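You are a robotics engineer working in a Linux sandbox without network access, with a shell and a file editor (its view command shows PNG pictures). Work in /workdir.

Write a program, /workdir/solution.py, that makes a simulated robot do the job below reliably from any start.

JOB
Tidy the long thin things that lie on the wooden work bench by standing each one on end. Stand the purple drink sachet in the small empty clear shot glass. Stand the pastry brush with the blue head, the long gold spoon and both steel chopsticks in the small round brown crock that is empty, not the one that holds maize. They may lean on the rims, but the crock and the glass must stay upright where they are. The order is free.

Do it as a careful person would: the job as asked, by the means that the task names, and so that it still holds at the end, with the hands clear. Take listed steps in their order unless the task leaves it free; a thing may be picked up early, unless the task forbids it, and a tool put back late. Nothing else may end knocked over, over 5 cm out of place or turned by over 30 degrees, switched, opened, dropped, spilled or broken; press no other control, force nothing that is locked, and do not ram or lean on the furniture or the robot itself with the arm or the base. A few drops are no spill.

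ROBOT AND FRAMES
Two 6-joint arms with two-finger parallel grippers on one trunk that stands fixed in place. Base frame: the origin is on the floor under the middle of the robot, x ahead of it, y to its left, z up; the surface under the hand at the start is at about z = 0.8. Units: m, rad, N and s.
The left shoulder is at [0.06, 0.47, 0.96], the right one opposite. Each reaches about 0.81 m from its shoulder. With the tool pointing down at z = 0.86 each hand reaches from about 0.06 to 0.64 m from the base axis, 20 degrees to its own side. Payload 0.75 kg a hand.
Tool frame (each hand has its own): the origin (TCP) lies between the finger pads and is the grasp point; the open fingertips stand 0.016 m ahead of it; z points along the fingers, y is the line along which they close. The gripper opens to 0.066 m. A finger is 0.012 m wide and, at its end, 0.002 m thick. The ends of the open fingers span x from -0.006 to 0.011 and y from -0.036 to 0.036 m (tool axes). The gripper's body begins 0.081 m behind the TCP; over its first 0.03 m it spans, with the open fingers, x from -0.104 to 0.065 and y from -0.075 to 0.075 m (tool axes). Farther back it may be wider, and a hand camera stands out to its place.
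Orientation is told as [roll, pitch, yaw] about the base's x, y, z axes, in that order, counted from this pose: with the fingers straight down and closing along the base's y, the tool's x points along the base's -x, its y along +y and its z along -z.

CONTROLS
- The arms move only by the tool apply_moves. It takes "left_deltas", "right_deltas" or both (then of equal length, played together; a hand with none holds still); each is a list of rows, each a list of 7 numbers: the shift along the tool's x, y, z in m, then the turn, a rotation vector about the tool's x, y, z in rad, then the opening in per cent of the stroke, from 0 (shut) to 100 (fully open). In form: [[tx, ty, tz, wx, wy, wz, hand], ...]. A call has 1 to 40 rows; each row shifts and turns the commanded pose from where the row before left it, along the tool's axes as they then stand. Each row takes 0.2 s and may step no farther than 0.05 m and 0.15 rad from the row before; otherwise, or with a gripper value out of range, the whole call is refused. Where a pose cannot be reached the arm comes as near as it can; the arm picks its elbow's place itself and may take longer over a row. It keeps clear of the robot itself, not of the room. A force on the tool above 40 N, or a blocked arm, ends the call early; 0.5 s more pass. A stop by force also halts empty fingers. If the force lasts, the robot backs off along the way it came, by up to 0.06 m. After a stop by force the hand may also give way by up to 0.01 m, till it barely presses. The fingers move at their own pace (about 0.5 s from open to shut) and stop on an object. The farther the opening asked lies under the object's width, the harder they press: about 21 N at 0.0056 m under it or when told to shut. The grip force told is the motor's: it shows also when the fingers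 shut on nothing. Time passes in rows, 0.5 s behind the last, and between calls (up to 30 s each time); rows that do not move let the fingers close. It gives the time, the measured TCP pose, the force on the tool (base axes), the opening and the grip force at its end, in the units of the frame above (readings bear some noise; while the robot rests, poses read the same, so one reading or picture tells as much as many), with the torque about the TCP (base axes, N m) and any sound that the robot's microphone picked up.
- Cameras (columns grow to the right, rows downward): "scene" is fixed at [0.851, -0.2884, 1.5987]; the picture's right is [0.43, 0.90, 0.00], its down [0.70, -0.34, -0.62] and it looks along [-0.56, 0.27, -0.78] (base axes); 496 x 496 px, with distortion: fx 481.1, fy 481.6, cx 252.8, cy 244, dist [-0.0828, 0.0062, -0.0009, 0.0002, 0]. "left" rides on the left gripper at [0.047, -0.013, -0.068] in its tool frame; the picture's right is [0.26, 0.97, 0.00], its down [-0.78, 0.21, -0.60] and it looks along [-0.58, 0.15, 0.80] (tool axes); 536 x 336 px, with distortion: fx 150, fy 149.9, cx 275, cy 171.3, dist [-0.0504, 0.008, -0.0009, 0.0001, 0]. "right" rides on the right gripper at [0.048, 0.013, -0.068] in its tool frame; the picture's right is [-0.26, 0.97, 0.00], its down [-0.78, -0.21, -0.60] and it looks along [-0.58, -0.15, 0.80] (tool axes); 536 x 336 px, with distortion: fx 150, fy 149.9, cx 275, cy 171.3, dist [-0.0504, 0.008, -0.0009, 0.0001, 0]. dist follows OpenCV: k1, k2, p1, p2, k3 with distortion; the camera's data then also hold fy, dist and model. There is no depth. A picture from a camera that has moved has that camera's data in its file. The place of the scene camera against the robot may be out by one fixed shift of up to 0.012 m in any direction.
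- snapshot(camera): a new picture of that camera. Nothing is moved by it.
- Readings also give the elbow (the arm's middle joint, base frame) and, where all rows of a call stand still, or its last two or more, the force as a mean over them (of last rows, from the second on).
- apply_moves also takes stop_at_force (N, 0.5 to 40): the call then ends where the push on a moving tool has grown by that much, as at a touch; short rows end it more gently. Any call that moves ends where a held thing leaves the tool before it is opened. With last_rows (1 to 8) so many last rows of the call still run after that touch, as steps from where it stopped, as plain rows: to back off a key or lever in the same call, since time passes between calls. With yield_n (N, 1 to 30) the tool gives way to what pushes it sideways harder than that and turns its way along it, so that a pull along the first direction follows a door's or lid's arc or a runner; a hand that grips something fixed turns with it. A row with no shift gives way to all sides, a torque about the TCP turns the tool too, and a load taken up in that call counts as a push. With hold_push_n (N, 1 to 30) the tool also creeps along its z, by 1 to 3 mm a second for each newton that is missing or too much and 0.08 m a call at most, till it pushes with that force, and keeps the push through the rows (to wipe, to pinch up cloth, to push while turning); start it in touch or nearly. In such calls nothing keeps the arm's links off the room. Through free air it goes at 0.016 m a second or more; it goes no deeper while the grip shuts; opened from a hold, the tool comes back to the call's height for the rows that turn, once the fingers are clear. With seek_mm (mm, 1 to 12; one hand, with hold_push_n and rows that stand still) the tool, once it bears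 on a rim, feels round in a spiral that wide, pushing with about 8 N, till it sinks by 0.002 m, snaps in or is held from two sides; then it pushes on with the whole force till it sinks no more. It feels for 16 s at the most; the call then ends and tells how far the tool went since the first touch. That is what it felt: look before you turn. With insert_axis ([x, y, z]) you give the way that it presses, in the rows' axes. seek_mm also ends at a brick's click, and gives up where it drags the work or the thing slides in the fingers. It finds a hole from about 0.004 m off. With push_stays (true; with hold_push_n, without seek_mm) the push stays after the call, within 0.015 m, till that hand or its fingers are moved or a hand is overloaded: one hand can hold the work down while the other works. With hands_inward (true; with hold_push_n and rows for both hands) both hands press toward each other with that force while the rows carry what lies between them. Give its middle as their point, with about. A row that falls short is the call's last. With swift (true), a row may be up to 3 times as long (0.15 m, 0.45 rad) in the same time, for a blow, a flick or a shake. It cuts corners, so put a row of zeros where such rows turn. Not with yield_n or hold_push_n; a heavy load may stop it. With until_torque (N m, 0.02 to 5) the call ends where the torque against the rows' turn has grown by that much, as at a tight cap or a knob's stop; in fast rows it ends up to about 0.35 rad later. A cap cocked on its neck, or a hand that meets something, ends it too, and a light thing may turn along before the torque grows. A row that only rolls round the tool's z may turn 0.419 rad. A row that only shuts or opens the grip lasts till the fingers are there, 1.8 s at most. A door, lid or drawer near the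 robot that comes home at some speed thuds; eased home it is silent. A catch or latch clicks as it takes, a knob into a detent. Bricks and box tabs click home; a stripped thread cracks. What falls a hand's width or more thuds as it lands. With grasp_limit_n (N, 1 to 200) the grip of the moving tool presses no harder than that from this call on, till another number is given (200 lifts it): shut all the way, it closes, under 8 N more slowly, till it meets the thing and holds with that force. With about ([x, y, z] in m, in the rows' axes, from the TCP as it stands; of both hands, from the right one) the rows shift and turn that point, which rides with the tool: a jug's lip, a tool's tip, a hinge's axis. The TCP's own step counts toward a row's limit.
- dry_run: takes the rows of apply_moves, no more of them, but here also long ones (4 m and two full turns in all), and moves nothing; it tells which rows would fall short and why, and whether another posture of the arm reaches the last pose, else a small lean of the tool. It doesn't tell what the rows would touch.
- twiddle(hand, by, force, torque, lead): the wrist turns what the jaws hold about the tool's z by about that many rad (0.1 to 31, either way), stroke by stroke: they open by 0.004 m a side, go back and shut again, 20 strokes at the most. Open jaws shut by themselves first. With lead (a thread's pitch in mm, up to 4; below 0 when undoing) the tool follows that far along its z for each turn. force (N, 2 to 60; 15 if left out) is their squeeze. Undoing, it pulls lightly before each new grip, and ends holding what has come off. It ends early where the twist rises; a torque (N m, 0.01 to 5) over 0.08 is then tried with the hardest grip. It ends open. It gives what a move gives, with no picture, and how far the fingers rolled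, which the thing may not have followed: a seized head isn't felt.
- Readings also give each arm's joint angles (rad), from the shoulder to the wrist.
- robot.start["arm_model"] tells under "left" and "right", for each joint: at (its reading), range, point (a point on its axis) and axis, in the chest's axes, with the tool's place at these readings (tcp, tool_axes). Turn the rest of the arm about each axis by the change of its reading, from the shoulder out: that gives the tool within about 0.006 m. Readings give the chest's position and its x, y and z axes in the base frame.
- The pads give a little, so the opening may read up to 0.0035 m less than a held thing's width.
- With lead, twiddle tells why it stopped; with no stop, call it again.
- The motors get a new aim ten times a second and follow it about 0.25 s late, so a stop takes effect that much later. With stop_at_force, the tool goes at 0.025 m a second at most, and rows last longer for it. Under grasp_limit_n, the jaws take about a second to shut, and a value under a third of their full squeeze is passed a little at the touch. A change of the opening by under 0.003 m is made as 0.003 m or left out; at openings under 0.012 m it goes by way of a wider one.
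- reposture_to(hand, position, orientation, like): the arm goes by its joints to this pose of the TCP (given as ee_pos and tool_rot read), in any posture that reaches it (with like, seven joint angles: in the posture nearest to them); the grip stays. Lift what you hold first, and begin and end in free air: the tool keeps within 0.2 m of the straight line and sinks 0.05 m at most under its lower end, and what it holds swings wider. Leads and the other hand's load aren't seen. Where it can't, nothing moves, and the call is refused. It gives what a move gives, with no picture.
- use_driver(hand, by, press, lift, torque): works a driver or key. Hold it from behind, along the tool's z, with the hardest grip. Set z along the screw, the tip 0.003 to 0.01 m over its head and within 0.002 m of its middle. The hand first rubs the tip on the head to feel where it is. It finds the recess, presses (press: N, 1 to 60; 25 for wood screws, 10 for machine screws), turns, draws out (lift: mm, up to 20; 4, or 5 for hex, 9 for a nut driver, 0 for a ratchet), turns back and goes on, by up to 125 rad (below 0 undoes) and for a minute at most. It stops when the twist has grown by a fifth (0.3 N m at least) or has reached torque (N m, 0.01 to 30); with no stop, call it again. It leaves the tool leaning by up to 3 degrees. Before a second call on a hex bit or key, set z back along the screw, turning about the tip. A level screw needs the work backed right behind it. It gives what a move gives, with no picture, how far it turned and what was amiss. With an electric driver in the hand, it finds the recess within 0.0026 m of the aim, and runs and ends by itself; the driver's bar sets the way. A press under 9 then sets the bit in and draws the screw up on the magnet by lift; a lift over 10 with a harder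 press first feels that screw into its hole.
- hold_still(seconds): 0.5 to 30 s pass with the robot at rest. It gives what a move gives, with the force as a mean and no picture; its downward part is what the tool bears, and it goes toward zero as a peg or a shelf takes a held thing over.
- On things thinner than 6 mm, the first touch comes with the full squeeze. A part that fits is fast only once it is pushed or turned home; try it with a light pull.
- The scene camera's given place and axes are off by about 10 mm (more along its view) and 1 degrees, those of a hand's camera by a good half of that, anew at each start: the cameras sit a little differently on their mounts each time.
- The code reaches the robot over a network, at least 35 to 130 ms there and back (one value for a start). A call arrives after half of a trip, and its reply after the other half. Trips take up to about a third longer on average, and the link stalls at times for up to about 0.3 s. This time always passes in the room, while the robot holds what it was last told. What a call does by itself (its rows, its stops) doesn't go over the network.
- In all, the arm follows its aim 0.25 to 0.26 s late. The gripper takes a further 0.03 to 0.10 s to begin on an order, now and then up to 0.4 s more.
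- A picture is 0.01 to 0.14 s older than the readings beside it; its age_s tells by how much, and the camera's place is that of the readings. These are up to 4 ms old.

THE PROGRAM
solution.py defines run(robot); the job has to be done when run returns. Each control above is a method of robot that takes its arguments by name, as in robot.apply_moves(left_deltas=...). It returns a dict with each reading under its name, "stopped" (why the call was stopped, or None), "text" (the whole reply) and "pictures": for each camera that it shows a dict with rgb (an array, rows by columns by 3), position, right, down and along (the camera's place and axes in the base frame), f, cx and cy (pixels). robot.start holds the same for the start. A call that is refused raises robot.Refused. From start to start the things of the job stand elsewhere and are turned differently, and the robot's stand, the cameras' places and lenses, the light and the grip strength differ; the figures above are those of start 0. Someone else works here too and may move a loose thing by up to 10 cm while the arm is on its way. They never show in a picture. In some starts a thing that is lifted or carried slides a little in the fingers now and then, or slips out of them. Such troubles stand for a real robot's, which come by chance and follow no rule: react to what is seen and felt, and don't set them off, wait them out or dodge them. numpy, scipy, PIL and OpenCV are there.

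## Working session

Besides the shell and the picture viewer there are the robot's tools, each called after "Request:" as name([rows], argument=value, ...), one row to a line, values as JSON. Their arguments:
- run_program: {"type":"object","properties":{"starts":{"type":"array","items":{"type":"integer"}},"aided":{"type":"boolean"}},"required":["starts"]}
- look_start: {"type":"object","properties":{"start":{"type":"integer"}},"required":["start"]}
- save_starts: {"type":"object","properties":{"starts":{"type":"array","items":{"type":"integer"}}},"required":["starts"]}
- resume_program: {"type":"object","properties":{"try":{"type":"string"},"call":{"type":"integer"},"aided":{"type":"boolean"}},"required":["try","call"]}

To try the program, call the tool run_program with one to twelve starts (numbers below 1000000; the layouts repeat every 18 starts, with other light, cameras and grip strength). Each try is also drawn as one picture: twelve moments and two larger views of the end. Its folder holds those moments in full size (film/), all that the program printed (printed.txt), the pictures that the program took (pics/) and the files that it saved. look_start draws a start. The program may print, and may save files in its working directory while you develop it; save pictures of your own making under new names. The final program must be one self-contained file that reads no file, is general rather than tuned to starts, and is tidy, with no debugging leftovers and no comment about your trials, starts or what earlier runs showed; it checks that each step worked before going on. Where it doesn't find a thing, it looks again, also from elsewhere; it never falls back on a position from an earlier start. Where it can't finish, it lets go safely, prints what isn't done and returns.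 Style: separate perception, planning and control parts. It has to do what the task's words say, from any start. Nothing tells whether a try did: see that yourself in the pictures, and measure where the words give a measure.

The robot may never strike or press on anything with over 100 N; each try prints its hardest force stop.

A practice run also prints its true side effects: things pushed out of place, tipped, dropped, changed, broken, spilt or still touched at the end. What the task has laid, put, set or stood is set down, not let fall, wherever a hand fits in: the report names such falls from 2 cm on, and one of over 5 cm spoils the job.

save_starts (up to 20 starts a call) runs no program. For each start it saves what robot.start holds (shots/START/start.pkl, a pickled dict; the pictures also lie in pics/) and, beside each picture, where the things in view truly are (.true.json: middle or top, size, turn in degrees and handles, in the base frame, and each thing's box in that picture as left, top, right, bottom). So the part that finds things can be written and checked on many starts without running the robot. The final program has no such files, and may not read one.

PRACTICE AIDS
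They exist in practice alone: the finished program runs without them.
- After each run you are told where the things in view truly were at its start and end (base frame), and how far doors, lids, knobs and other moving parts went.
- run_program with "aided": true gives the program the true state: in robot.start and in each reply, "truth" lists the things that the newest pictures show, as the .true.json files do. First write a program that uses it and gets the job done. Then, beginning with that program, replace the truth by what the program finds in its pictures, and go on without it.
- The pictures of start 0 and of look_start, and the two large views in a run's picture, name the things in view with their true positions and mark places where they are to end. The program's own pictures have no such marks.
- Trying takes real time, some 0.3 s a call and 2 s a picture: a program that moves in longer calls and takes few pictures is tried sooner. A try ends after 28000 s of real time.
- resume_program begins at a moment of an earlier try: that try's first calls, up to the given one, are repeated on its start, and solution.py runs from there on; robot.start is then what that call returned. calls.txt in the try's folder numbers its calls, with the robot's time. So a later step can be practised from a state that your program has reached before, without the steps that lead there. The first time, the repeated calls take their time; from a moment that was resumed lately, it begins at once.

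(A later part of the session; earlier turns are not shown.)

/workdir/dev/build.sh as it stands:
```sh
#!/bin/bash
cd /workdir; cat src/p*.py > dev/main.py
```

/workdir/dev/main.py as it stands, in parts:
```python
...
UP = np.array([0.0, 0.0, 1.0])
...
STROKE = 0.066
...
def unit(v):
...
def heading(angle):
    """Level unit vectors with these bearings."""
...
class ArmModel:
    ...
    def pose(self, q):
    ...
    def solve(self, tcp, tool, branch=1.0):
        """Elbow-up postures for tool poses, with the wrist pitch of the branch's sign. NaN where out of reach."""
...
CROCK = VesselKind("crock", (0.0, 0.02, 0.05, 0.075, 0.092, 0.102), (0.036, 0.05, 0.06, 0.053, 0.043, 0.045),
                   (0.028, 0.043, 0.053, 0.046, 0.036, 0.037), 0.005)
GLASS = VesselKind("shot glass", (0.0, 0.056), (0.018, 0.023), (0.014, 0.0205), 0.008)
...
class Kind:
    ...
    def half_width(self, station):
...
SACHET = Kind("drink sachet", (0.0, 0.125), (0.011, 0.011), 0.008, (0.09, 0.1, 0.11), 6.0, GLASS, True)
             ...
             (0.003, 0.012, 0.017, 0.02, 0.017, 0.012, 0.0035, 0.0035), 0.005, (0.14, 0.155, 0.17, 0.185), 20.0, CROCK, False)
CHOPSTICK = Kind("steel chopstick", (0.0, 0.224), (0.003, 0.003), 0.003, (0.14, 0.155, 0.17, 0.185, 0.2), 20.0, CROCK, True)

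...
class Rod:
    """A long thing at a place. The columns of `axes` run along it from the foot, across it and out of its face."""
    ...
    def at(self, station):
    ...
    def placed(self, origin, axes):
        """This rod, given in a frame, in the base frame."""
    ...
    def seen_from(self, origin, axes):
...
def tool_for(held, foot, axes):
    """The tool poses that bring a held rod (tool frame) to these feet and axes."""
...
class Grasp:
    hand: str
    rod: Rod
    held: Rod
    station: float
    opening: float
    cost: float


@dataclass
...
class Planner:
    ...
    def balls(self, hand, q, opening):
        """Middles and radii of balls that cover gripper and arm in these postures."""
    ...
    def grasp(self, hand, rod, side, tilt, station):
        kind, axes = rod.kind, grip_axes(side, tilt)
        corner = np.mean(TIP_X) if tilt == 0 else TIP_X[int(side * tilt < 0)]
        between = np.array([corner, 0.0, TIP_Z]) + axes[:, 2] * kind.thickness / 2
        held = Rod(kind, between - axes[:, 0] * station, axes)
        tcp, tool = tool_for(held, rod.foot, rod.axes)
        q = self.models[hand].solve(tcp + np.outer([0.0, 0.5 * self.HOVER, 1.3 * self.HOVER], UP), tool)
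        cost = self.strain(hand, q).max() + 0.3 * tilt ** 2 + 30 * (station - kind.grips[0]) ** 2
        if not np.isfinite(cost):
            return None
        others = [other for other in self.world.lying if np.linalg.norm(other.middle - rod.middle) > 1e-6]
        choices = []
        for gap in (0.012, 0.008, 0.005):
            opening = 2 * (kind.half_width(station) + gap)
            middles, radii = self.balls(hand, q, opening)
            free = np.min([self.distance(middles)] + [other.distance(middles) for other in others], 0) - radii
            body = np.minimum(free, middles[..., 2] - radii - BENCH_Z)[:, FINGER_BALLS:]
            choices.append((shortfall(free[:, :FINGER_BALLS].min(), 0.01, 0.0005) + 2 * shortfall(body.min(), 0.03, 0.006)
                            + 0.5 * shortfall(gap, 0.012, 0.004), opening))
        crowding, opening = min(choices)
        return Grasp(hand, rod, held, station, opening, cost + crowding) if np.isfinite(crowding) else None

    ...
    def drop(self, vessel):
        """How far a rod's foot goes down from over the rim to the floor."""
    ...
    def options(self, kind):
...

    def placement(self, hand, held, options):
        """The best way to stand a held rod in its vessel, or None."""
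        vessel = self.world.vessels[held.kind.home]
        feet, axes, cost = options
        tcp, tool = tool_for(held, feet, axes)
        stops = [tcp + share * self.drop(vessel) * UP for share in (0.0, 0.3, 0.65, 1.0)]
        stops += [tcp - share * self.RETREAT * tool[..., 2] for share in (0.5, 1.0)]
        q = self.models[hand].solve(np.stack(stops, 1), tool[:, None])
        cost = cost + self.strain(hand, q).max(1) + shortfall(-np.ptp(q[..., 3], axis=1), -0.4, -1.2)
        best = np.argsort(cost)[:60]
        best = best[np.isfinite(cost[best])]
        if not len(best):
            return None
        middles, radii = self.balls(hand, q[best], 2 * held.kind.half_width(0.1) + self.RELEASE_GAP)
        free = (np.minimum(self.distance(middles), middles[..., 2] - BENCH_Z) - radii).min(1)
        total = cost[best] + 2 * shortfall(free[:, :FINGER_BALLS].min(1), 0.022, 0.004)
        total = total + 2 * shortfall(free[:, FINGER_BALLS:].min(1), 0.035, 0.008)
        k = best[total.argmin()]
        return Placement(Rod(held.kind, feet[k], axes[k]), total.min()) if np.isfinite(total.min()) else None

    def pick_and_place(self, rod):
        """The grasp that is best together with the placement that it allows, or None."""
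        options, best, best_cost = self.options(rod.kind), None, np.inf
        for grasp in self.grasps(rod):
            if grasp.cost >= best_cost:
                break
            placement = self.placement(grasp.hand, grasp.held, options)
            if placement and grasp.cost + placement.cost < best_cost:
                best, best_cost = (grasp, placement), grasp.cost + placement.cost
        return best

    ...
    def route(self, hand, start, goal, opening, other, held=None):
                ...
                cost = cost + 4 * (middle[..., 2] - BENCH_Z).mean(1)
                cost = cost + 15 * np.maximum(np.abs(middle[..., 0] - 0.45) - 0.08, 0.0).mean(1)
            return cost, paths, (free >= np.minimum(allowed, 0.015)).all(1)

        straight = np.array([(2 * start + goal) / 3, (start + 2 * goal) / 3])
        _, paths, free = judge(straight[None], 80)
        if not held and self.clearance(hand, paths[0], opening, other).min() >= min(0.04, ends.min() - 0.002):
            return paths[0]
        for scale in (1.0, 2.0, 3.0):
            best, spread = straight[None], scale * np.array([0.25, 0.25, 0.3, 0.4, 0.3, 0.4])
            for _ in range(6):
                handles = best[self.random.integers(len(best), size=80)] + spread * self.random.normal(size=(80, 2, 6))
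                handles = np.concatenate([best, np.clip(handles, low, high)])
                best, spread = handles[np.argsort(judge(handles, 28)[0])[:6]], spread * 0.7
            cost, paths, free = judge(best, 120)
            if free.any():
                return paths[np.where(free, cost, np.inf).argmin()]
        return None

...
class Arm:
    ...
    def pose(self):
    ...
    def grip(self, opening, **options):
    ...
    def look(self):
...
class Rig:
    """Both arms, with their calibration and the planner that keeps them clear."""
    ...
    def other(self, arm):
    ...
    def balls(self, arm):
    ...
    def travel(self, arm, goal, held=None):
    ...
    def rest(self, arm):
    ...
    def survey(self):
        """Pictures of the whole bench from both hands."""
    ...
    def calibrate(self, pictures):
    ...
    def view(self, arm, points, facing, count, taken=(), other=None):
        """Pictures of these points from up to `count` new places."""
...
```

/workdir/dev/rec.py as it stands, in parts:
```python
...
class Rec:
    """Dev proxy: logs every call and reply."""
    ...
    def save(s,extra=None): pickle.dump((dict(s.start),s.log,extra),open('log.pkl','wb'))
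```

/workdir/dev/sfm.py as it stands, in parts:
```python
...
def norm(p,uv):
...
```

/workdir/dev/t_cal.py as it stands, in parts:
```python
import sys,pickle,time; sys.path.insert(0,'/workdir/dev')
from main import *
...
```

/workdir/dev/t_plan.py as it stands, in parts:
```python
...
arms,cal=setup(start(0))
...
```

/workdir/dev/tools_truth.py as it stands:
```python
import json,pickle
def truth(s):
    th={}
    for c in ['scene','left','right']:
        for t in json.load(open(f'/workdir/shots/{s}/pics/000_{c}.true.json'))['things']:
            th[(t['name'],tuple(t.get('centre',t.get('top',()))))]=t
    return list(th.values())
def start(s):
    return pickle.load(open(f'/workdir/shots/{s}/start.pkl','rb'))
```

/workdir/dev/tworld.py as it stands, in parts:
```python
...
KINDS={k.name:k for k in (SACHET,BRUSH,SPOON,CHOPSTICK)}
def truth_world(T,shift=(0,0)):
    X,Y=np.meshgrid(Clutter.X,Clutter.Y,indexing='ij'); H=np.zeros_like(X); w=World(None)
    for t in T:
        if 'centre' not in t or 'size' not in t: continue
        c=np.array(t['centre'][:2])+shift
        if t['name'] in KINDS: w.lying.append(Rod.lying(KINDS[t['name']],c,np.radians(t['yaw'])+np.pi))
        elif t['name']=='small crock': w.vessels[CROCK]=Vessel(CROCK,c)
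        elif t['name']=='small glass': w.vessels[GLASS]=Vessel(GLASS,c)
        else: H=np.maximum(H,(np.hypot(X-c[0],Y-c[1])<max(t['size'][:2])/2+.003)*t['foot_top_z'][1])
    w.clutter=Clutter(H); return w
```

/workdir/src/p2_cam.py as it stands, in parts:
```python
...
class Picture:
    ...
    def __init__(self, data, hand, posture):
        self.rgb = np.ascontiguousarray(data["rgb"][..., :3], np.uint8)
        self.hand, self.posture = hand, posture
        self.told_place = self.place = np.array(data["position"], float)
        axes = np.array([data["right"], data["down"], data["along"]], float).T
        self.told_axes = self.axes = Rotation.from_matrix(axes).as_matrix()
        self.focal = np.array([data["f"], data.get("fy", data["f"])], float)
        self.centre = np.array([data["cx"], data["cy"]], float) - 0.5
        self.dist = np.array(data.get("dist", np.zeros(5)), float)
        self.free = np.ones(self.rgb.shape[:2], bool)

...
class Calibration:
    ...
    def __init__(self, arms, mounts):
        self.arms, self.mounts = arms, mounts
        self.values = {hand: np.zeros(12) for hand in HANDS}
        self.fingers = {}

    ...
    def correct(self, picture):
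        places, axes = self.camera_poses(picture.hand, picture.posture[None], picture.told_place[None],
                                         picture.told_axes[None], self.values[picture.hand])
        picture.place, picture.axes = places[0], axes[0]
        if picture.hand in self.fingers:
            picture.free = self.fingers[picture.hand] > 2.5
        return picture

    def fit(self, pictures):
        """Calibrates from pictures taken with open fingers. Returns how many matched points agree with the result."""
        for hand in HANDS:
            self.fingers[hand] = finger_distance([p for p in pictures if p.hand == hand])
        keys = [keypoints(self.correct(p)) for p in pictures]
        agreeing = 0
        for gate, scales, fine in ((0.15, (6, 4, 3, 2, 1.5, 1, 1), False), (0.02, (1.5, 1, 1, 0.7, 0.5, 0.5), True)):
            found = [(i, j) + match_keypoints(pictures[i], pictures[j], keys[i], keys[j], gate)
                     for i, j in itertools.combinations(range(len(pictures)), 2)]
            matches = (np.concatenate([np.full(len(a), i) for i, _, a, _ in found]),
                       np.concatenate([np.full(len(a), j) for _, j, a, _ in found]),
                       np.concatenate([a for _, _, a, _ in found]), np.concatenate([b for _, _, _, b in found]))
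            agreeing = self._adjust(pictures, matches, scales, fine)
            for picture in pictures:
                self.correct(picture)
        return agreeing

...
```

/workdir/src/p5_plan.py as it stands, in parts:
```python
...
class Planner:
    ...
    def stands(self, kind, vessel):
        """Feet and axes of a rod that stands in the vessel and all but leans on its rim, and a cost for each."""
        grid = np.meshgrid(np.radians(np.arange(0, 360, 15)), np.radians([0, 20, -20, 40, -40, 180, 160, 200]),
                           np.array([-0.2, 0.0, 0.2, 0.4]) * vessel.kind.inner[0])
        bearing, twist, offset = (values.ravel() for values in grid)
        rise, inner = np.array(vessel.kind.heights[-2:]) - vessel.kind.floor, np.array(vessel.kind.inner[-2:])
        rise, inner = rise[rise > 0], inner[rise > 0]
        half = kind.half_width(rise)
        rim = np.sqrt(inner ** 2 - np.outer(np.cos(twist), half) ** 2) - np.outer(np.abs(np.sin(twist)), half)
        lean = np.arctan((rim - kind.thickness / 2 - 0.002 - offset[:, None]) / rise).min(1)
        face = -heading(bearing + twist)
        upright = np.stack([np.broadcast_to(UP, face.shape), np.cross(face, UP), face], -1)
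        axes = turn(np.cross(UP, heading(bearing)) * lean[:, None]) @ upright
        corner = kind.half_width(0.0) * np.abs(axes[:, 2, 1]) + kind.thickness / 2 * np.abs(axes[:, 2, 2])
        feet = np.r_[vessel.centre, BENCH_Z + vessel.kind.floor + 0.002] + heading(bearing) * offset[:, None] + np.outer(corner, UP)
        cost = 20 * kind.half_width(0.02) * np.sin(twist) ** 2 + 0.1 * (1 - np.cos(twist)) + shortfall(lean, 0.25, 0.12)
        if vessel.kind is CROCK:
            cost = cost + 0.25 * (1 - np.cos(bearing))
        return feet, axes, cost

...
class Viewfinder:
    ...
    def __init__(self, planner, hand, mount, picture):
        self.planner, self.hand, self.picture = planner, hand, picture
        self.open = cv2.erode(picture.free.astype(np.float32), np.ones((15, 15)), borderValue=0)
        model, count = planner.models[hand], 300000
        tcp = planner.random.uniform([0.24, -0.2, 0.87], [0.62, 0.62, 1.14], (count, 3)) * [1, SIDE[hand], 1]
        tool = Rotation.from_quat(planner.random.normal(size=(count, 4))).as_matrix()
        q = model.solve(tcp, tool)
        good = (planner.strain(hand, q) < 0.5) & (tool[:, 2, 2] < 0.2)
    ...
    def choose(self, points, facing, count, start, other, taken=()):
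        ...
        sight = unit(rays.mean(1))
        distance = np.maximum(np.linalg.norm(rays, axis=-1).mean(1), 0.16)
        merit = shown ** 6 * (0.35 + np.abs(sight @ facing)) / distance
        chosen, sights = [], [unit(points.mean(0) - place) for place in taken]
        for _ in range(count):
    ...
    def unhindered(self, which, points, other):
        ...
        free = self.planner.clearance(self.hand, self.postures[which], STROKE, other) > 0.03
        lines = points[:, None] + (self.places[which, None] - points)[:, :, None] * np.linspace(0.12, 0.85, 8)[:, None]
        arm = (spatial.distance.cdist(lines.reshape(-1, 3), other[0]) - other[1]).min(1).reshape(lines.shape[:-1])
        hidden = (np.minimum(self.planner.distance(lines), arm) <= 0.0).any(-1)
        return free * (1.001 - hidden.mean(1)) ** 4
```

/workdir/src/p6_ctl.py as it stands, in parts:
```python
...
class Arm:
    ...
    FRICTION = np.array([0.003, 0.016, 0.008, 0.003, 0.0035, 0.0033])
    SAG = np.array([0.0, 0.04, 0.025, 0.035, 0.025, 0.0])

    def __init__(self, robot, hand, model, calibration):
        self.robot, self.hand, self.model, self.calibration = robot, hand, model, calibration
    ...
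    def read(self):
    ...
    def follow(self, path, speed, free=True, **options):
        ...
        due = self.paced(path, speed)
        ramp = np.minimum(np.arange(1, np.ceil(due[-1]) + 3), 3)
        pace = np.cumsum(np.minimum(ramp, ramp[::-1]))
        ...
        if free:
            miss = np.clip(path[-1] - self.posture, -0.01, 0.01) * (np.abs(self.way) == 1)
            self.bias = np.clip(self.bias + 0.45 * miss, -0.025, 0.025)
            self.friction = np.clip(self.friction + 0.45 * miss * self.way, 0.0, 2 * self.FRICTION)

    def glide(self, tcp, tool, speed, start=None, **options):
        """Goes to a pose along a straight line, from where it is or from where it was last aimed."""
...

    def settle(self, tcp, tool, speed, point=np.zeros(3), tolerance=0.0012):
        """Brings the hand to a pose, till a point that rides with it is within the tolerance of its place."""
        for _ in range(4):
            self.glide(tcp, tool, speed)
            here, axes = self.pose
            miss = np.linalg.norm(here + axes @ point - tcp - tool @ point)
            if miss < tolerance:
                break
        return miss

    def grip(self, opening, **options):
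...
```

```bash
cd /workdir; python3 - <<'E'
import re
def sub(f,a,b):
    s=open(f).read(); assert s.count(a)==1,(f,a,s.count(a)); open(f,'w').write(s.replace(a,b))
sub('src/p2_cam.py','np.ascontiguousarray(data["rgb"][..., :3], np.uint8)','np.ascontiguousarray(data["rgb"], np.uint8)')
sub('src/p2_cam.py','''        if picture.hand in self.fingers:
            picture.free = self.fingers[picture.hand] > 2.5
''','''        picture.free = self.free.get(picture.hand, picture.free)
''')
sub('src/p2_cam.py','self.fingers = {}','self.fingers, self.free = {}, {}')
sub('src/p2_cam.py','''if p.hand == hand])
        keys''','''if p.hand == hand])
            self.free[hand] = self.fingers[hand] > 2.5
        keys''')
sub('src/p6_ctl.py','''            miss = np.clip(path[-1] - self.posture, -0.01, 0.01) * (np.abs(self.way) == 1)
            self.bias = np.clip(self.bias + 0.45 * miss, -0.025, 0.025)
            self.friction = np.clip(self.friction + 0.45 * miss * self.way, 0.0, 2 * self.FRICTION)''',
'''            miss = self.LEARNING * np.clip(path[-1] - self.posture, -0.01, 0.01) * (np.abs(self.way) == 1)
            self.bias = np.clip(self.bias + miss, -0.025, 0.025)
            self.friction = np.clip(self.friction + miss * self.way, 0.0, 2 * self.FRICTION)''')
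sub('src/p6_ctl.py','''0.025, 0.0])
''','''0.025, 0.0])
    LEARNING = np.array([0.12, 0.25, 0.2, 0.08, 0.1, 0.05])
''')
sub('src/p6_ctl.py','''    def settle(self, tcp, tool, speed, point=np.zeros(3), tolerance=0.0012):
        """Brings the hand to a pose, till a point that rides with it is within the tolerance of its place."""
        for _ in range(4):
            self.glide(tcp, tool, speed)
            here, axes = self.pose
            miss = np.linalg.norm(here + axes @ point - tcp - tool @ point)
            if miss < tolerance:
                break
        return miss
''','''    def settle(self, tcp, tool, speed, tolerance, point=np.zeros(3)):
        """Brings the hand to a pose, till a point that rides with it is within the tolerance of its place."""
        for tries in range(5):
            here, axes = self.pose
            miss = np.linalg.norm((here + axes @ point - tcp - tool @ point) * [1.0, 1.0, 0.5])
            if miss < tolerance * (1 + 0.15 * tries) or tries == 4:
                return miss
            self.glide(tcp, tool, speed)
''')
sub('src/p6_ctl.py','''        ramp = np.minimum(np.arange(1, np.ceil(due[-1]) + 3), 3)''','''        ramp = np.minimum(np.arange(1, np.ceil(due[-1]) + 2), 2)''')
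sub('src/p5_plan.py','''        if vessel.kind is CROCK:
            cost = cost + 0.25 * (1 - np.cos(bearing))
''','''        if vessel.kind is CROCK:
            cost = cost + 0.15 * (1 - np.cos(bearing)) + 4000 * kind.half_width(0.02) * (offset.max() - offset)
''')
sub('src/p5_plan.py','''        distance = np.maximum(np.linalg.norm(rays, axis=-1).mean(1), 0.16)
        merit = shown ** 6 * (0.35 + np.abs(sight @ facing)) / distance
''','''        distance = np.linalg.norm(rays, axis=-1).mean(1) / 0.19
        merit = shown ** 6 * (0.35 + np.abs(sight @ facing)) * np.minimum(distance ** 2, 1 / distance)
        merit = merit * np.clip(1 - 1.5 * sight[:, 2], 0.3, 1.5)
''')
sub('src/p5_plan.py','np.linspace(0.12, 0.85, 8)[:, None]','np.geomspace(0.08, 0.85, 14)[:, None]')
sub('src/p5_plan.py','arm) <= 0.0).any','arm) <= 0.003).any')
sub('src/p5_plan.py','count = planner.models[hand], 300000','count = planner.models[hand], 200000')
E
sh dev/build.sh; python3 dev/t_plan.py 0 1 5 8 10 2 3 4 | cut -c1-170
```

```text
layout 0
  sachet    right side +1 tilt -15 st 0.110 op 0.038 c 0.46 | lean 16 az   75 toolaz   75 off  -3 gap  99 c 1.51 [ 1.38  2.    1.01 -2.3 ] top 0.95 x 0.51-0.53 0.1 0.7
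  brush     right side +1 tilt  10 st 0.170 op 0.041 c 0.04 | lean 10 az    0 toolaz    0 off  11 gap  76 c 0.33 [ 1.34 -1.3   1.05  1.64] top 1.03 x 0.37-0.45 0.4 0.7
  spoon     left  side +1 tilt   0 st 0.140 op 0.031 c 0.00 | lean 12 az  150 toolaz  -30 off  11 gap  10 c 0.55 [ 1.42  2.29  1.07 -2.45] top 1.04 x 0.38-0.44 0.5 0.8
  chopstick right side +1 tilt  10 st 0.185 op 0.030 c 0.08 | lean 13 az -105 toolaz   75 off  11 gap   7 c 0.43 [ 1.95  2.03  1.06 -2.3 ] top 1.04 x 0.39-0.46 0.6 0.7
  chopstick left  side +1 tilt   0 st 0.140 op 0.030 c 0.00 | lean 15 az   60 toolaz  -99 off   6 gap   3 c 0.45 [ 1.07 -2.03  1.26  2.06] top 1.05 x 0.39-0.44 0.9 0.7
layout 1
  sachet    right side +1 tilt  20 st 0.090 op 0.038 c 0.37 | lean 16 az   75 toolaz   75 off  -3 gap  99 c 0.32 [ 0.5   0.74  0.9  -1.  ] top 0.95 x 0.44-0.58 0.1 0.7
  brush     right side +1 tilt  10 st 0.170 op 0.041 c 0.04 | lean 10 az    0 toolaz    0 off  11 gap  99 c 0.33 [ 1.23 -1.28  1.05  1.6 ] top 1.03 x 0.36-0.50 0.4 0.7
  spoon     left  side +1 tilt   0 st 0.140 op 0.031 c 0.00 | lean 12 az  150 toolaz  -30 off  11 gap  10 c 0.55 [ 1.48  2.34  1.06 -2.5 ] NO ROUTE 0.4 2.0
  chopstick right side +1 tilt   0 st 0.155 op 0.030 c 0.01 | lean 13 az -105 toolaz   75 off  11 gap   7 c 0.43 [ 1.93  2.27  1.26 -2.54] top 1.05 x 0.40-0.45 0.7 0.7
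  chopstick left  side +1 tilt   0 st 0.140 op 0.030 c 0.00 | lean 15 az   60 toolaz  -99 off   6 gap   3 c 0.45 [ 1.07 -2.01  1.29  2.04] top 1.04 x 0.44-0.45 0.9 0.7
layout 5
  sachet    right side +1 tilt  20 st 0.110 op 0.046 c 0.05 | lean 16 az -120 toolaz   60 off  -3 gap  99 c 0.54 [ 0.78  2.11  0.48 -2.19] top 0.95 x 0.42-0.62 0.2 0.7
  brush     right side +1 tilt  10 st 0.155 op 0.041 c 0.02 | lean 10 az  -90 toolaz   90 off  11 gap  99 c 0.69 [ 0.57  1.64  0.87 -1.68] top 1.04 x 0.46-0.50 0.4 0.6
  spoon     left  side -1 tilt  20 st 0.140 op 0.031 c 0.04 | lean 12 az   75 toolaz -105 off  11 gap  14 c 0.39 [ 1.07 -1.41  1.63 -1.26] top 1.03 x 0.39-0.50 0.4 0.7
  chopstick right side +1 tilt   0 st 0.140 op 0.030 c 0.00 | lean 15 az -165 toolaz   36 off   6 gap   2 c 0.70 [ 0.97 -2.44  0.82  2.38] top 1.07 x 0.43-0.50 0.6 0.7
  chopstick left  side -1 tilt  40 st 0.200 op 0.030 c 0.78 | lean 15 az    0 toolaz  -27 off   6 gap   4 c 0.15 [0.74 0.1  1.2  2.83] top 1.09 x 0.44-0.54 0.5 0.7
layout 8
  sachet    right side -1 tilt  10 st 0.110 op 0.038 c 0.25 | lean 13 az   75 toolaz   75 off   0 gap  99 c 0.25 [0.57 1.09 0.76 1.85] top 0.94 x 0.50-0.59 0.2 0.6
  brush     right side +1 tilt  10 st 0.170 op 0.041 c 0.04 | lean 10 az   15 toolaz   15 off  11 gap  98 c 0.33 [ 0.84 -1.15  0.87  1.33] top 1.03 x 0.43-0.48 0.3 1.3
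  spoon     left  side +1 tilt   0 st 0.140 op 0.031 c 0.00 | lean 12 az  165 toolaz  -15 off  11 gap  10 c 0.57 [ 1.67  2.16  1.27 -2.43] top 1.04 x 0.41-0.50 0.3 0.6
  chopstick right side +1 tilt   0 st 0.140 op 0.030 c 0.00 | lean 13 az  -90 toolaz   90 off  11 gap   7 c 0.39 [ 1.42  2.1   1.25 -2.32] top 1.04 x 0.44-0.49 0.6 0.8
  chopstick left  side +1 tilt   0 st 0.140 op 0.030 c 0.00 | lean 15 az   75 toolaz  -84 off   6 gap   3 c 0.49 [ 1.59 -2.15  1.32  2.32] top 1.05 x 0.39-0.51 0.5 0.7
layout 10
  sachet    right side +1 tilt   0 st 0.090 op 0.046 c 0.00 | lean 16 az   30 toolaz   30 off  -3 gap  99 c 0.24 [ 1.62 -2.08  0.6   2.33] top 0.95 x 0.41-0.47 0.3 0.7
  brush     right side +1 tilt   0 st 0.140 op 0.042 c 0.00 | lean 10 az -150 toolaz   30 off  11 gap  99 c 0.81 [ 0.97 -2.18  0.85  2.25] top 1.03 x 0.37-0.47 0.4 0.6
  spoon     left  side +1 tilt  10 st 0.170 op 0.031 c 0.06 | lean 12 az   75 toolaz -105 off  11 gap   6 c 0.47 [ 1.25 -1.57  1.69  1.95] top 1.04 x 0.38-0.49 0.3 1.3
  chopstick right side +1 tilt  30 st 0.200 op 0.030 c 0.19 | lean 15 az  -75 toolaz   87 off   6 gap   5 c 0.58 [ 0.58  1.14  0.87 -1.12] top 1.05 x 0.46-0.54 0.4 0.8
  chopstick left  side -1 tilt  20 st 0.200 op 0.030 c 0.83 | lean 19 az  -15 toolaz  -15 off   0 gap   1 c 1.22 [1.16 0.55 0.83 2.41] top 1.10 x 0.44-0.53 0.3 0.7
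layout 2
  sachet    right side +1 tilt   0 st 0.090 op 0.046 c 0.00 | lean 16 az    0 toolaz    0 off  -3 gap  99 c 0.24 [ 1.43 -1.69  0.86  2.09] top 0.95 x 0.39-0.54 0.3 0.7
  brush     right side +1 tilt   0 st 0.185 op 0.041 c 0.06 | lean 10 az   15 toolaz   15 off  11 gap  99 c 0.34 [ 0.58 -1.31  0.86  1.37] top 1.05 x 0.39-0.51 0.4 1.9
  spoon     left  side +1 tilt   0 st 0.140 op 0.031 c 0.00 | lean 12 az  165 toolaz  -15 off  11 gap  10 c 0.57 [ 1.76  2.24  1.23 -2.5 ] top 1.04 x 0.42-0.46 0.4 0.7
  chopstick right side +1 tilt   0 st 0.155 op 0.030 c 0.01 | lean 12 az  -90 toolaz   70 off  11 gap   7 c 0.43 [ 1.47  2.5   0.91 -2.53] top 1.05 x 0.40-0.47 0.7 0.7
  chopstick left  side +1 tilt   0 st 0.140 op 0.030 c 0.00 | lean 15 az   75 toolaz  -84 off   6 gap   3 c 0.49 [ 1.55 -2.08  1.37  2.26] top 1.04 x 0.38-0.48 0.9 0.8
layout 3
  sachet    right side +1 tilt   0 st 0.090 op 0.046 c 0.00 | lean 13 az   15 toolaz   15 off   0 gap  99 c 0.24 [ 1.65 -2.32  0.6   2.52] top 0.96 x 0.45-0.56 0.3 0.6
  brush     right side +1 tilt  10 st 0.170 op 0.041 c 0.04 | lean 10 az    0 toolaz    0 off  11 gap  78 c 0.33 [ 0.76 -1.15  0.97  1.33] top 1.03 x 0.36-0.56 0.4 0.7
  spoon     left  side +1 tilt   0 st 0.140 op 0.031 c 0.00 | lean 12 az  150 toolaz  -30 off  11 gap  10 c 0.55 [ 1.35  2.53  0.9  -2.62] top 1.04 x 0.45-0.52 0.4 0.7
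  chopstick right side +1 tilt  10 st 0.155 op 0.030 c 0.02 | lean 13 az -105 toolaz   75 off  11 gap   7 c 0.43 [ 1.47  1.98  1.04 -2.21] top 1.05 x 0.40-0.52 0.7 0.7
  chopstick left  side +1 tilt   0 st 0.140 op 0.030 c 0.00 | lean 15 az   90 toolaz  -69 off   6 gap   4 c 0.49 [ 1.26 -2.43  0.97  2.43] top 1.05 x 0.38-0.54 1.0 0.7
layout 4
  sachet    right side +1 tilt   0 st 0.090 op 0.046 c 0.00 | lean 16 az  -45 toolaz  -45 off  -3 gap  99 c 0.24 [ 1.19 -1.23  1.62  2.07] top 0.94 x 0.37-0.47 0.3 0.6
  brush     right side -1 tilt  20 st 0.140 op 0.042 c 0.06 | lean 10 az   30 toolaz   30 off  11 gap  99 c 0.38 [ 0.58 -0.67  0.77 -2.35] top 1.04 x 0.41-0.51 0.4 0.7
  spoon     left  side +1 tilt   0 st 0.140 op 0.031 c 0.00 | lean 12 az  180 toolaz   -0 off  11 gap  10 c 0.57 [ 1.58  1.97  1.42 -2.3 ] top 1.03 x 0.37-0.43 0.4 0.7
  chopstick right side +1 tilt  10 st 0.140 op 0.030 c 0.01 | lean 15 az  -90 toolaz   70 off   6 gap   8 c 0.42 [ 1.44  2.42  0.78 -2.45] top 1.05 x 0.41-0.47 0.5 0.7
  chopstick left  side +1 tilt   0 st 0.140 op 0.030 c 0.00 | lean 15 az   90 toolaz  -69 off   6 gap   3 c 0.53 [ 1.84 -2.36  1.26  2.51] top 1.05 x 0.37-0.46 0.6 0.7
```

```bash
cd /workdir; cat > dev/sub.py <<'E'
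def sub(f,a,b,n=1):
    f='/workdir/'+f; s=open(f).read(); assert s.count(a)==n,(f,a,s.count(a)); open(f,'w').write(s.replace(a,b))
E
python3 - <<'E'
import sys; sys.path.insert(0,'dev')
from sub import sub
f='src/p5_plan.py'
sub(f,'''        for scale in (1.0, 2.0, 3.0):
            best, spread = straight[None], scale * np.array([0.25, 0.25, 0.3, 0.4, 0.3, 0.4])
''','''        raised = [np.clip(handles - lift * np.array([0, 1, -0.4, 0, 0, 0]), low, high)
                  for handles in (straight, np.array([start, goal])) for lift in (0.0, 0.25, 0.5, 0.9)]
        for scale in (1.0, 1.5, 2.0, 3.0):
            best, spread = np.array(raised), scale * np.array([0.25, 0.25, 0.3, 0.4, 0.3, 0.4])
''')
sub(f,'''    opening: float
    cost: float
''','''    opening: float
    posture: np.ndarray
    cost: float
''')
sub(f,'''        return Grasp(hand, rod, held, station, opening, cost + crowding) if''','''        return Grasp(hand, rod, held, station, opening, q[0], cost + crowding) if''')
sub(f,'def placement(self, hand, held, options):','def placement(self, hand, held, start, options):')
sub(f,'''-0.4, -1.2)
''','''-0.4, -1.2)
        cost = cost + 0.04 * np.abs(np.nan_to_num(q[:, 3]) - start).sum(1)
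''')
sub(f,'self.placement(grasp.hand, grasp.held, options)','self.placement(grasp.hand, grasp.held, grasp.posture, options)')
sub(f,'''            if grasp.cost >= best_cost:''','''            if grasp.cost + options[2].min(initial=np.inf) >= best_cost:''')
sub(f,'''(offset.max() - offset)
''','''(offset.max() - offset)
''')
E
sh dev/build.sh; python3 dev/t_plan.py $(seq 0 17) > /tmp/plan.txt; grep -c . /tmp/plan.txt; grep -E "NO|c [1-9]" /tmp/plan.txt | cut -c1-170; sed -n 1,12p /tmp/plan.txt
cat > solution.py <<'E'
import sys; sys.path.insert(0,'/workdir/dev')
from main import *
from rec import Rec
from tworld import *
np.set_printoptions(precision=0,suppress=True,linewidth=170)
SH=np.array([.005,0,0])
def run(robot):
    rb=Rec(robot); rig=Rig(rb); X=dict(cal=rig.calibration,ev=[])
    try: go(rb,rig,X)
    except Setback as e: print('SETBACK',e)
    finally: rb.save(X)
def go(rb,rig,X):
    T=[]; seen=[0]
    def learn(quiet=None):
        for i in range(seen[0],len(rb.log)):
            for t in rb.log[i][2].get('truth') or []:
                if 'centre' not in t: continue
                c=[o for o in T if o['name']==t['name']]
                if t['name'] in('steel chopstick','garlic clove') and len(c)<2 and all(np.linalg.norm(np.subtract(o['centre'],t['centre']))>.02 for o in c): c=[]
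                if not c: T.append(dict(t)); continue
                o=min(c,key=lambda o:np.linalg.norm(np.subtract(o['centre'],t['centre'])))
                d=np.subtract(t['centre'],o['centre'])
                if np.linalg.norm(d)>.004 and t['name']!=quiet and not(t['name'] not in KINDS and t['name'][:5]!='small'): print('   MOVED',i,t['name'],d*1000,t['yaw']-o['yaw'])
                o.update(t)
        seen[0]=len(rb.log)
    W=rig.world; P=rig.planner
    def refresh():
        w=truth_world([t for t in T if t['name'] not in KINDS or t['foot_top_z'][1]<.83],SH[:2]); W.clutter,W.vessels,W.lying=W.clutter if X.get('c') else w.clutter,w.vessels,w.lying; X['c']=1
    def actual(rod):
        learn(rod.kind.name)
        t=min([t for t in T if t['name']==rod.kind.name],key=lambda t:np.linalg.norm(t['centre']+SH-rod.middle))
        h=heading(np.radians(t['yaw'])); el=np.radians(t['tilt']); A=max([s*h*np.cos(el)+u*UP*np.sin(el) for s in(1,-1) for u in(1,-1)],key=lambda a:a@rod.axes[:,0])
        N=unit(np.cross(A,rod.axes[:,1])); return Rod(rod.kind,t['centre']+SH-A*rod.kind.length/2,np.stack([A,np.cross(N,A),N],-1))
    def dev(rod,st):
        a=actual(rod); return '%s/%s'%(1000*(a.at(st)-rod.at(st))@rod.axes,np.degrees(a.axes[:,0]@rod.axes[:,1:]))
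    pics=X['pics']=rig.survey(); rig.calibrate(pics); learn(); refresh()
    g=W.vessels[GLASS]; arm=rig.arms['right']
    X['ev'].append(('glass',rig.view(arm,np.array([[*g.centre,.8],[*g.centre,.86]]),UP,2)))
    def tidy(rod):
        g,p=P.pick_and_place(rod); arm=rig.arms[g.hand]; ob=rig.other(arm); held=g.held; o=[]
        print(rod.kind.name,g.hand,'side %+d tilt %.0f st %.3f'%(-np.sign(g.held.axes[0,0]),np.degrees(np.arcsin(-g.held.axes[2,0])),g.station),'call',len(rb.log))
        rig.rest(ob); arm.opening=STROKE
        tcp,tool=tool_for(held,g.rod.foot,g.rod.axes)
        rig.travel(arm,arm.model.solve(tcp+P.HOVER*UP,tool)); X['ev'].append(('hover',[arm.look()],g,rb.truth))
        rb.snapshot(camera='scene'); learn()
        if np.linalg.norm(actual(g.rod).middle-g.rod.middle)>.005: X['ev'].append(('lying',rig.view(arm,rod.at(np.linspace(-.05,rod.kind.length+.05,5)),UP,2),rod)); return
        arm.opening=g.opening
        m=arm.settle(tcp+.012*UP,tool,.06,.002); last=tcp+.012*UP
        for dz in (.001,-.002,-.004,-.006):
            arm.glide(tcp+dz*UP,tool,.03,start=last,free=False); last=tcp+dz*UP
            z=arm.pose[0][2]-tcp[2]
            if z-dz>.0018 and dz<0: break
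        arm.grip(0,grasp_limit_n=rod.kind.squeeze)
        if rod.kind is SACHET: arm.grip(0)
        print('   miss %.1f touch %.1f at %.1f'%(m*1000,dz*1000,z*1000),'gap',arm.gap,arm.reply[arm.hand+'_grip_force'],end=' ')
        W.lying=[x for x in W.lying if x is not rod]
        arm.glide(tcp+P.HOVER*UP,tool,.05); X['ev'].append(('lifted',[arm.look()],held,arm.pose)); print('lifted',arm.gap,dev(held.placed(*arm.pose),g.station),end=' ')
        for k in range(2):
            v=W.vessels[rod.kind.home]
            tcp,tool=tool_for(held,p.rod.foot,p.rod.axes); top=tcp+P.drop(v)*UP
            rig.travel(arm,arm.model.solve(top,tool),held); now=held.placed(*arm.pose)
            X['ev'].append(('over',[arm.look()],held,arm.pose))
            b=[P.balls(arm.hand,arm.model.solve(x,tool),.04) for x in(top,tcp,tcp-P.RETREAT*tool[:,2])]+[(now.at(np.linspace(0,rod.kind.length,12)),np.full(12,.0))]; b=(np.vstack([x[0] for x in b]),np.concatenate([x[1] for x in b]))
            vs=rig.view(ob,np.vstack([now.at(np.array([0,.25,.5])*rod.kind.length),[*v.centre,.8+v.kind.height]]),tool[:,1],2,other=b); X['ev'].append(('held',vs,held,arm.pose,rb.truth))
            print('over',arm.gap,dev(now,g.station)); a=actual(now); old=v.centre; keep=W.lying; refresh(); W.lying=keep
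            if np.linalg.norm(a.foot-now.foot)>.007 or np.linalg.norm(W.vessels[rod.kind.home].centre-old)>.003:
                held=a.seen_from(*arm.pose); p=P.placement(arm.hand,held,arm.posture,P.options(rod.kind)); rig.rest(ob); print('   replanned',end=' ')
            else: break
        for sh in(1,.6,0): m=arm.settle(tcp+sh*P.drop(v)*UP,tool,.05,.002 if sh else .003,held.foot)
        X['ev'].append(('down',[ob.look()],held,arm.pose)); print('   down %.1f'%(m*1000),dev(held.placed(*arm.pose),g.station),end=' ')
        arm.grip(2*rod.kind.half_width(g.station)+P.RELEASE_GAP); arm.glide(tcp-P.RETREAT*tool[:,2],tool,.05)
        W.standing.append(p.rod); vs=[ob.look()]+rig.view(ob,p.rod.at(np.array([.55,.75,1])*rod.kind.length),tool[:,2],1,taken=vs); X['ev'].append(('free',vs,p.rod,None,rb.truth))
        a=W.standing[-1]=actual(p.rod); print('free',dev(p.rod,0),'lean %.0f'%np.degrees(np.arccos(a.axes[2,0])))
    for k in range(9):
        if not W.lying: break
        rod=min(W.lying,key=lambda r:(list(KINDS).index(r.kind.name),r.foot[1]))
        try: tidy(rod)
        except Setback as e:
            print('\n   SETBACK',len(rb.log),e); X['ev'].append(('lost',[a.look() for a in rig.arms.values()])); rb.snapshot(camera='scene'); learn()
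            print('   ',[(t['centre'],t['yaw'],t['tilt'],t['foot_top_z']) for t in T if t['name']==rod.kind.name])
            for a in rig.arms.values(): a.opening=STROKE; rig.rest(a)
            rb.snapshot(camera='scene')
        learn(); refresh()
    for arm in rig.arms.values(): rig.rest(arm)
E
```

```text
108
  sachet    right side +1 tilt -15 st 0.110 op 0.038 c 0.46 | lean 16 az   75 toolaz   75 off  -3 gap  99 c 1.74 [ 1.38  2.    1.01 -2.3 ] top 0.95 x 0.49-0.54 0.1 0.7
  spoon     left  side -1 tilt  10 st 0.140 op 0.031 c 0.01 | lean 11 az  -60 toolaz  -18 off  11 gap   1 c 1.12 [0.87 1.25 0.75 1.84] top 1.05 x 0.39-0.50 0.4 0.7
  brush     right side +1 tilt  20 st 0.155 op 0.041 c 0.04 | lean 10 az -150 toolaz   30 off  11 gap  99 c 1.02 [ 0.85 -1.47  0.67  1.59] top 1.03 x 0.37-0.46 0.3 0.7
  chopstick left  side -1 tilt  20 st 0.200 op 0.030 c 0.83 | lean 19 az  -15 toolaz  -15 off   0 gap   1 c 1.43 [1.16 0.55 0.83 2.41] top 1.05 x 0.45-0.55 0.4 0.7
layout 0
  sachet    right side +1 tilt -15 st 0.110 op 0.038 c 0.46 | lean 16 az   75 toolaz   75 off  -3 gap  99 c 1.74 [ 1.38  2.    1.01 -2.3 ] top 0.95 x 0.49-0.54 0.1 0.7
  brush     right side +1 tilt  20 st 0.155 op 0.041 c 0.04 | lean 10 az   15 toolaz   15 off  11 gap  76 c 0.49 [ 1.4  -1.02  0.76  1.3 ] top 1.04 x 0.37-0.44 0.4 0.7
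  spoon     left  side -1 tilt  20 st 0.140 op 0.031 c 0.04 | lean 12 az  150 toolaz  -30 off  11 gap   6 c 0.76 [1.37 1.84 0.77 1.09] top 1.04 x 0.38-0.43 0.4 0.8
  chopstick right side +1 tilt  10 st 0.185 op 0.030 c 0.08 | lean 13 az  -90 toolaz   90 off  11 gap   7 c 0.53 [ 1.72  1.78  1.33 -2.13] top 1.04 x 0.41-0.46 0.5 0.7
  chopstick left  side +1 tilt   0 st 0.155 op 0.030 c 0.01 | lean 18 az   75 toolaz  -84 off   0 gap   6 c 0.60 [ 1.39 -2.35  1.14  2.36] top 1.05 x 0.37-0.43 0.8 0.8
layout 1
  sachet    right side +1 tilt  20 st 0.090 op 0.038 c 0.37 | lean 16 az   75 toolaz   75 off  -3 gap  99 c 0.51 [ 0.5   0.74  0.9  -1.  ] top 0.95 x 0.44-0.58 0.1 0.6
  brush     right side -1 tilt  20 st 0.140 op 0.042 c 0.04 | lean 10 az    0 toolaz    0 off  11 gap  99 c 0.49 [ 1.22 -1.07  1.04 -1.65] top 1.03 x 0.36-0.46 0.3 0.7
  spoon     left  side -1 tilt  10 st 0.170 op 0.031 c 0.04 | lean 12 az  135 toolaz  -45 off  11 gap   6 c 0.76 [1.62 2.62 0.65 0.44] top 1.04 x 0.39-0.41 0.4 0.6
  chopstick right side +1 tilt   0 st 0.155 op 0.030 c 0.01 | lean 13 az -105 toolaz   75 off  11 gap   7 c 0.57 [ 1.93  2.27  1.26 -2.54] top 1.04 x 0.41-0.45 0.6 0.6
  chopstick left  side +1 tilt  10 st 0.140 op 0.030 c 0.01 | lean 18 az   60 toolaz -100 off   0 gap   6 c 0.57 [ 1.05 -1.87  1.24  1.94] top 1.05 x 0.40-0.45 0.8 0.7
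```

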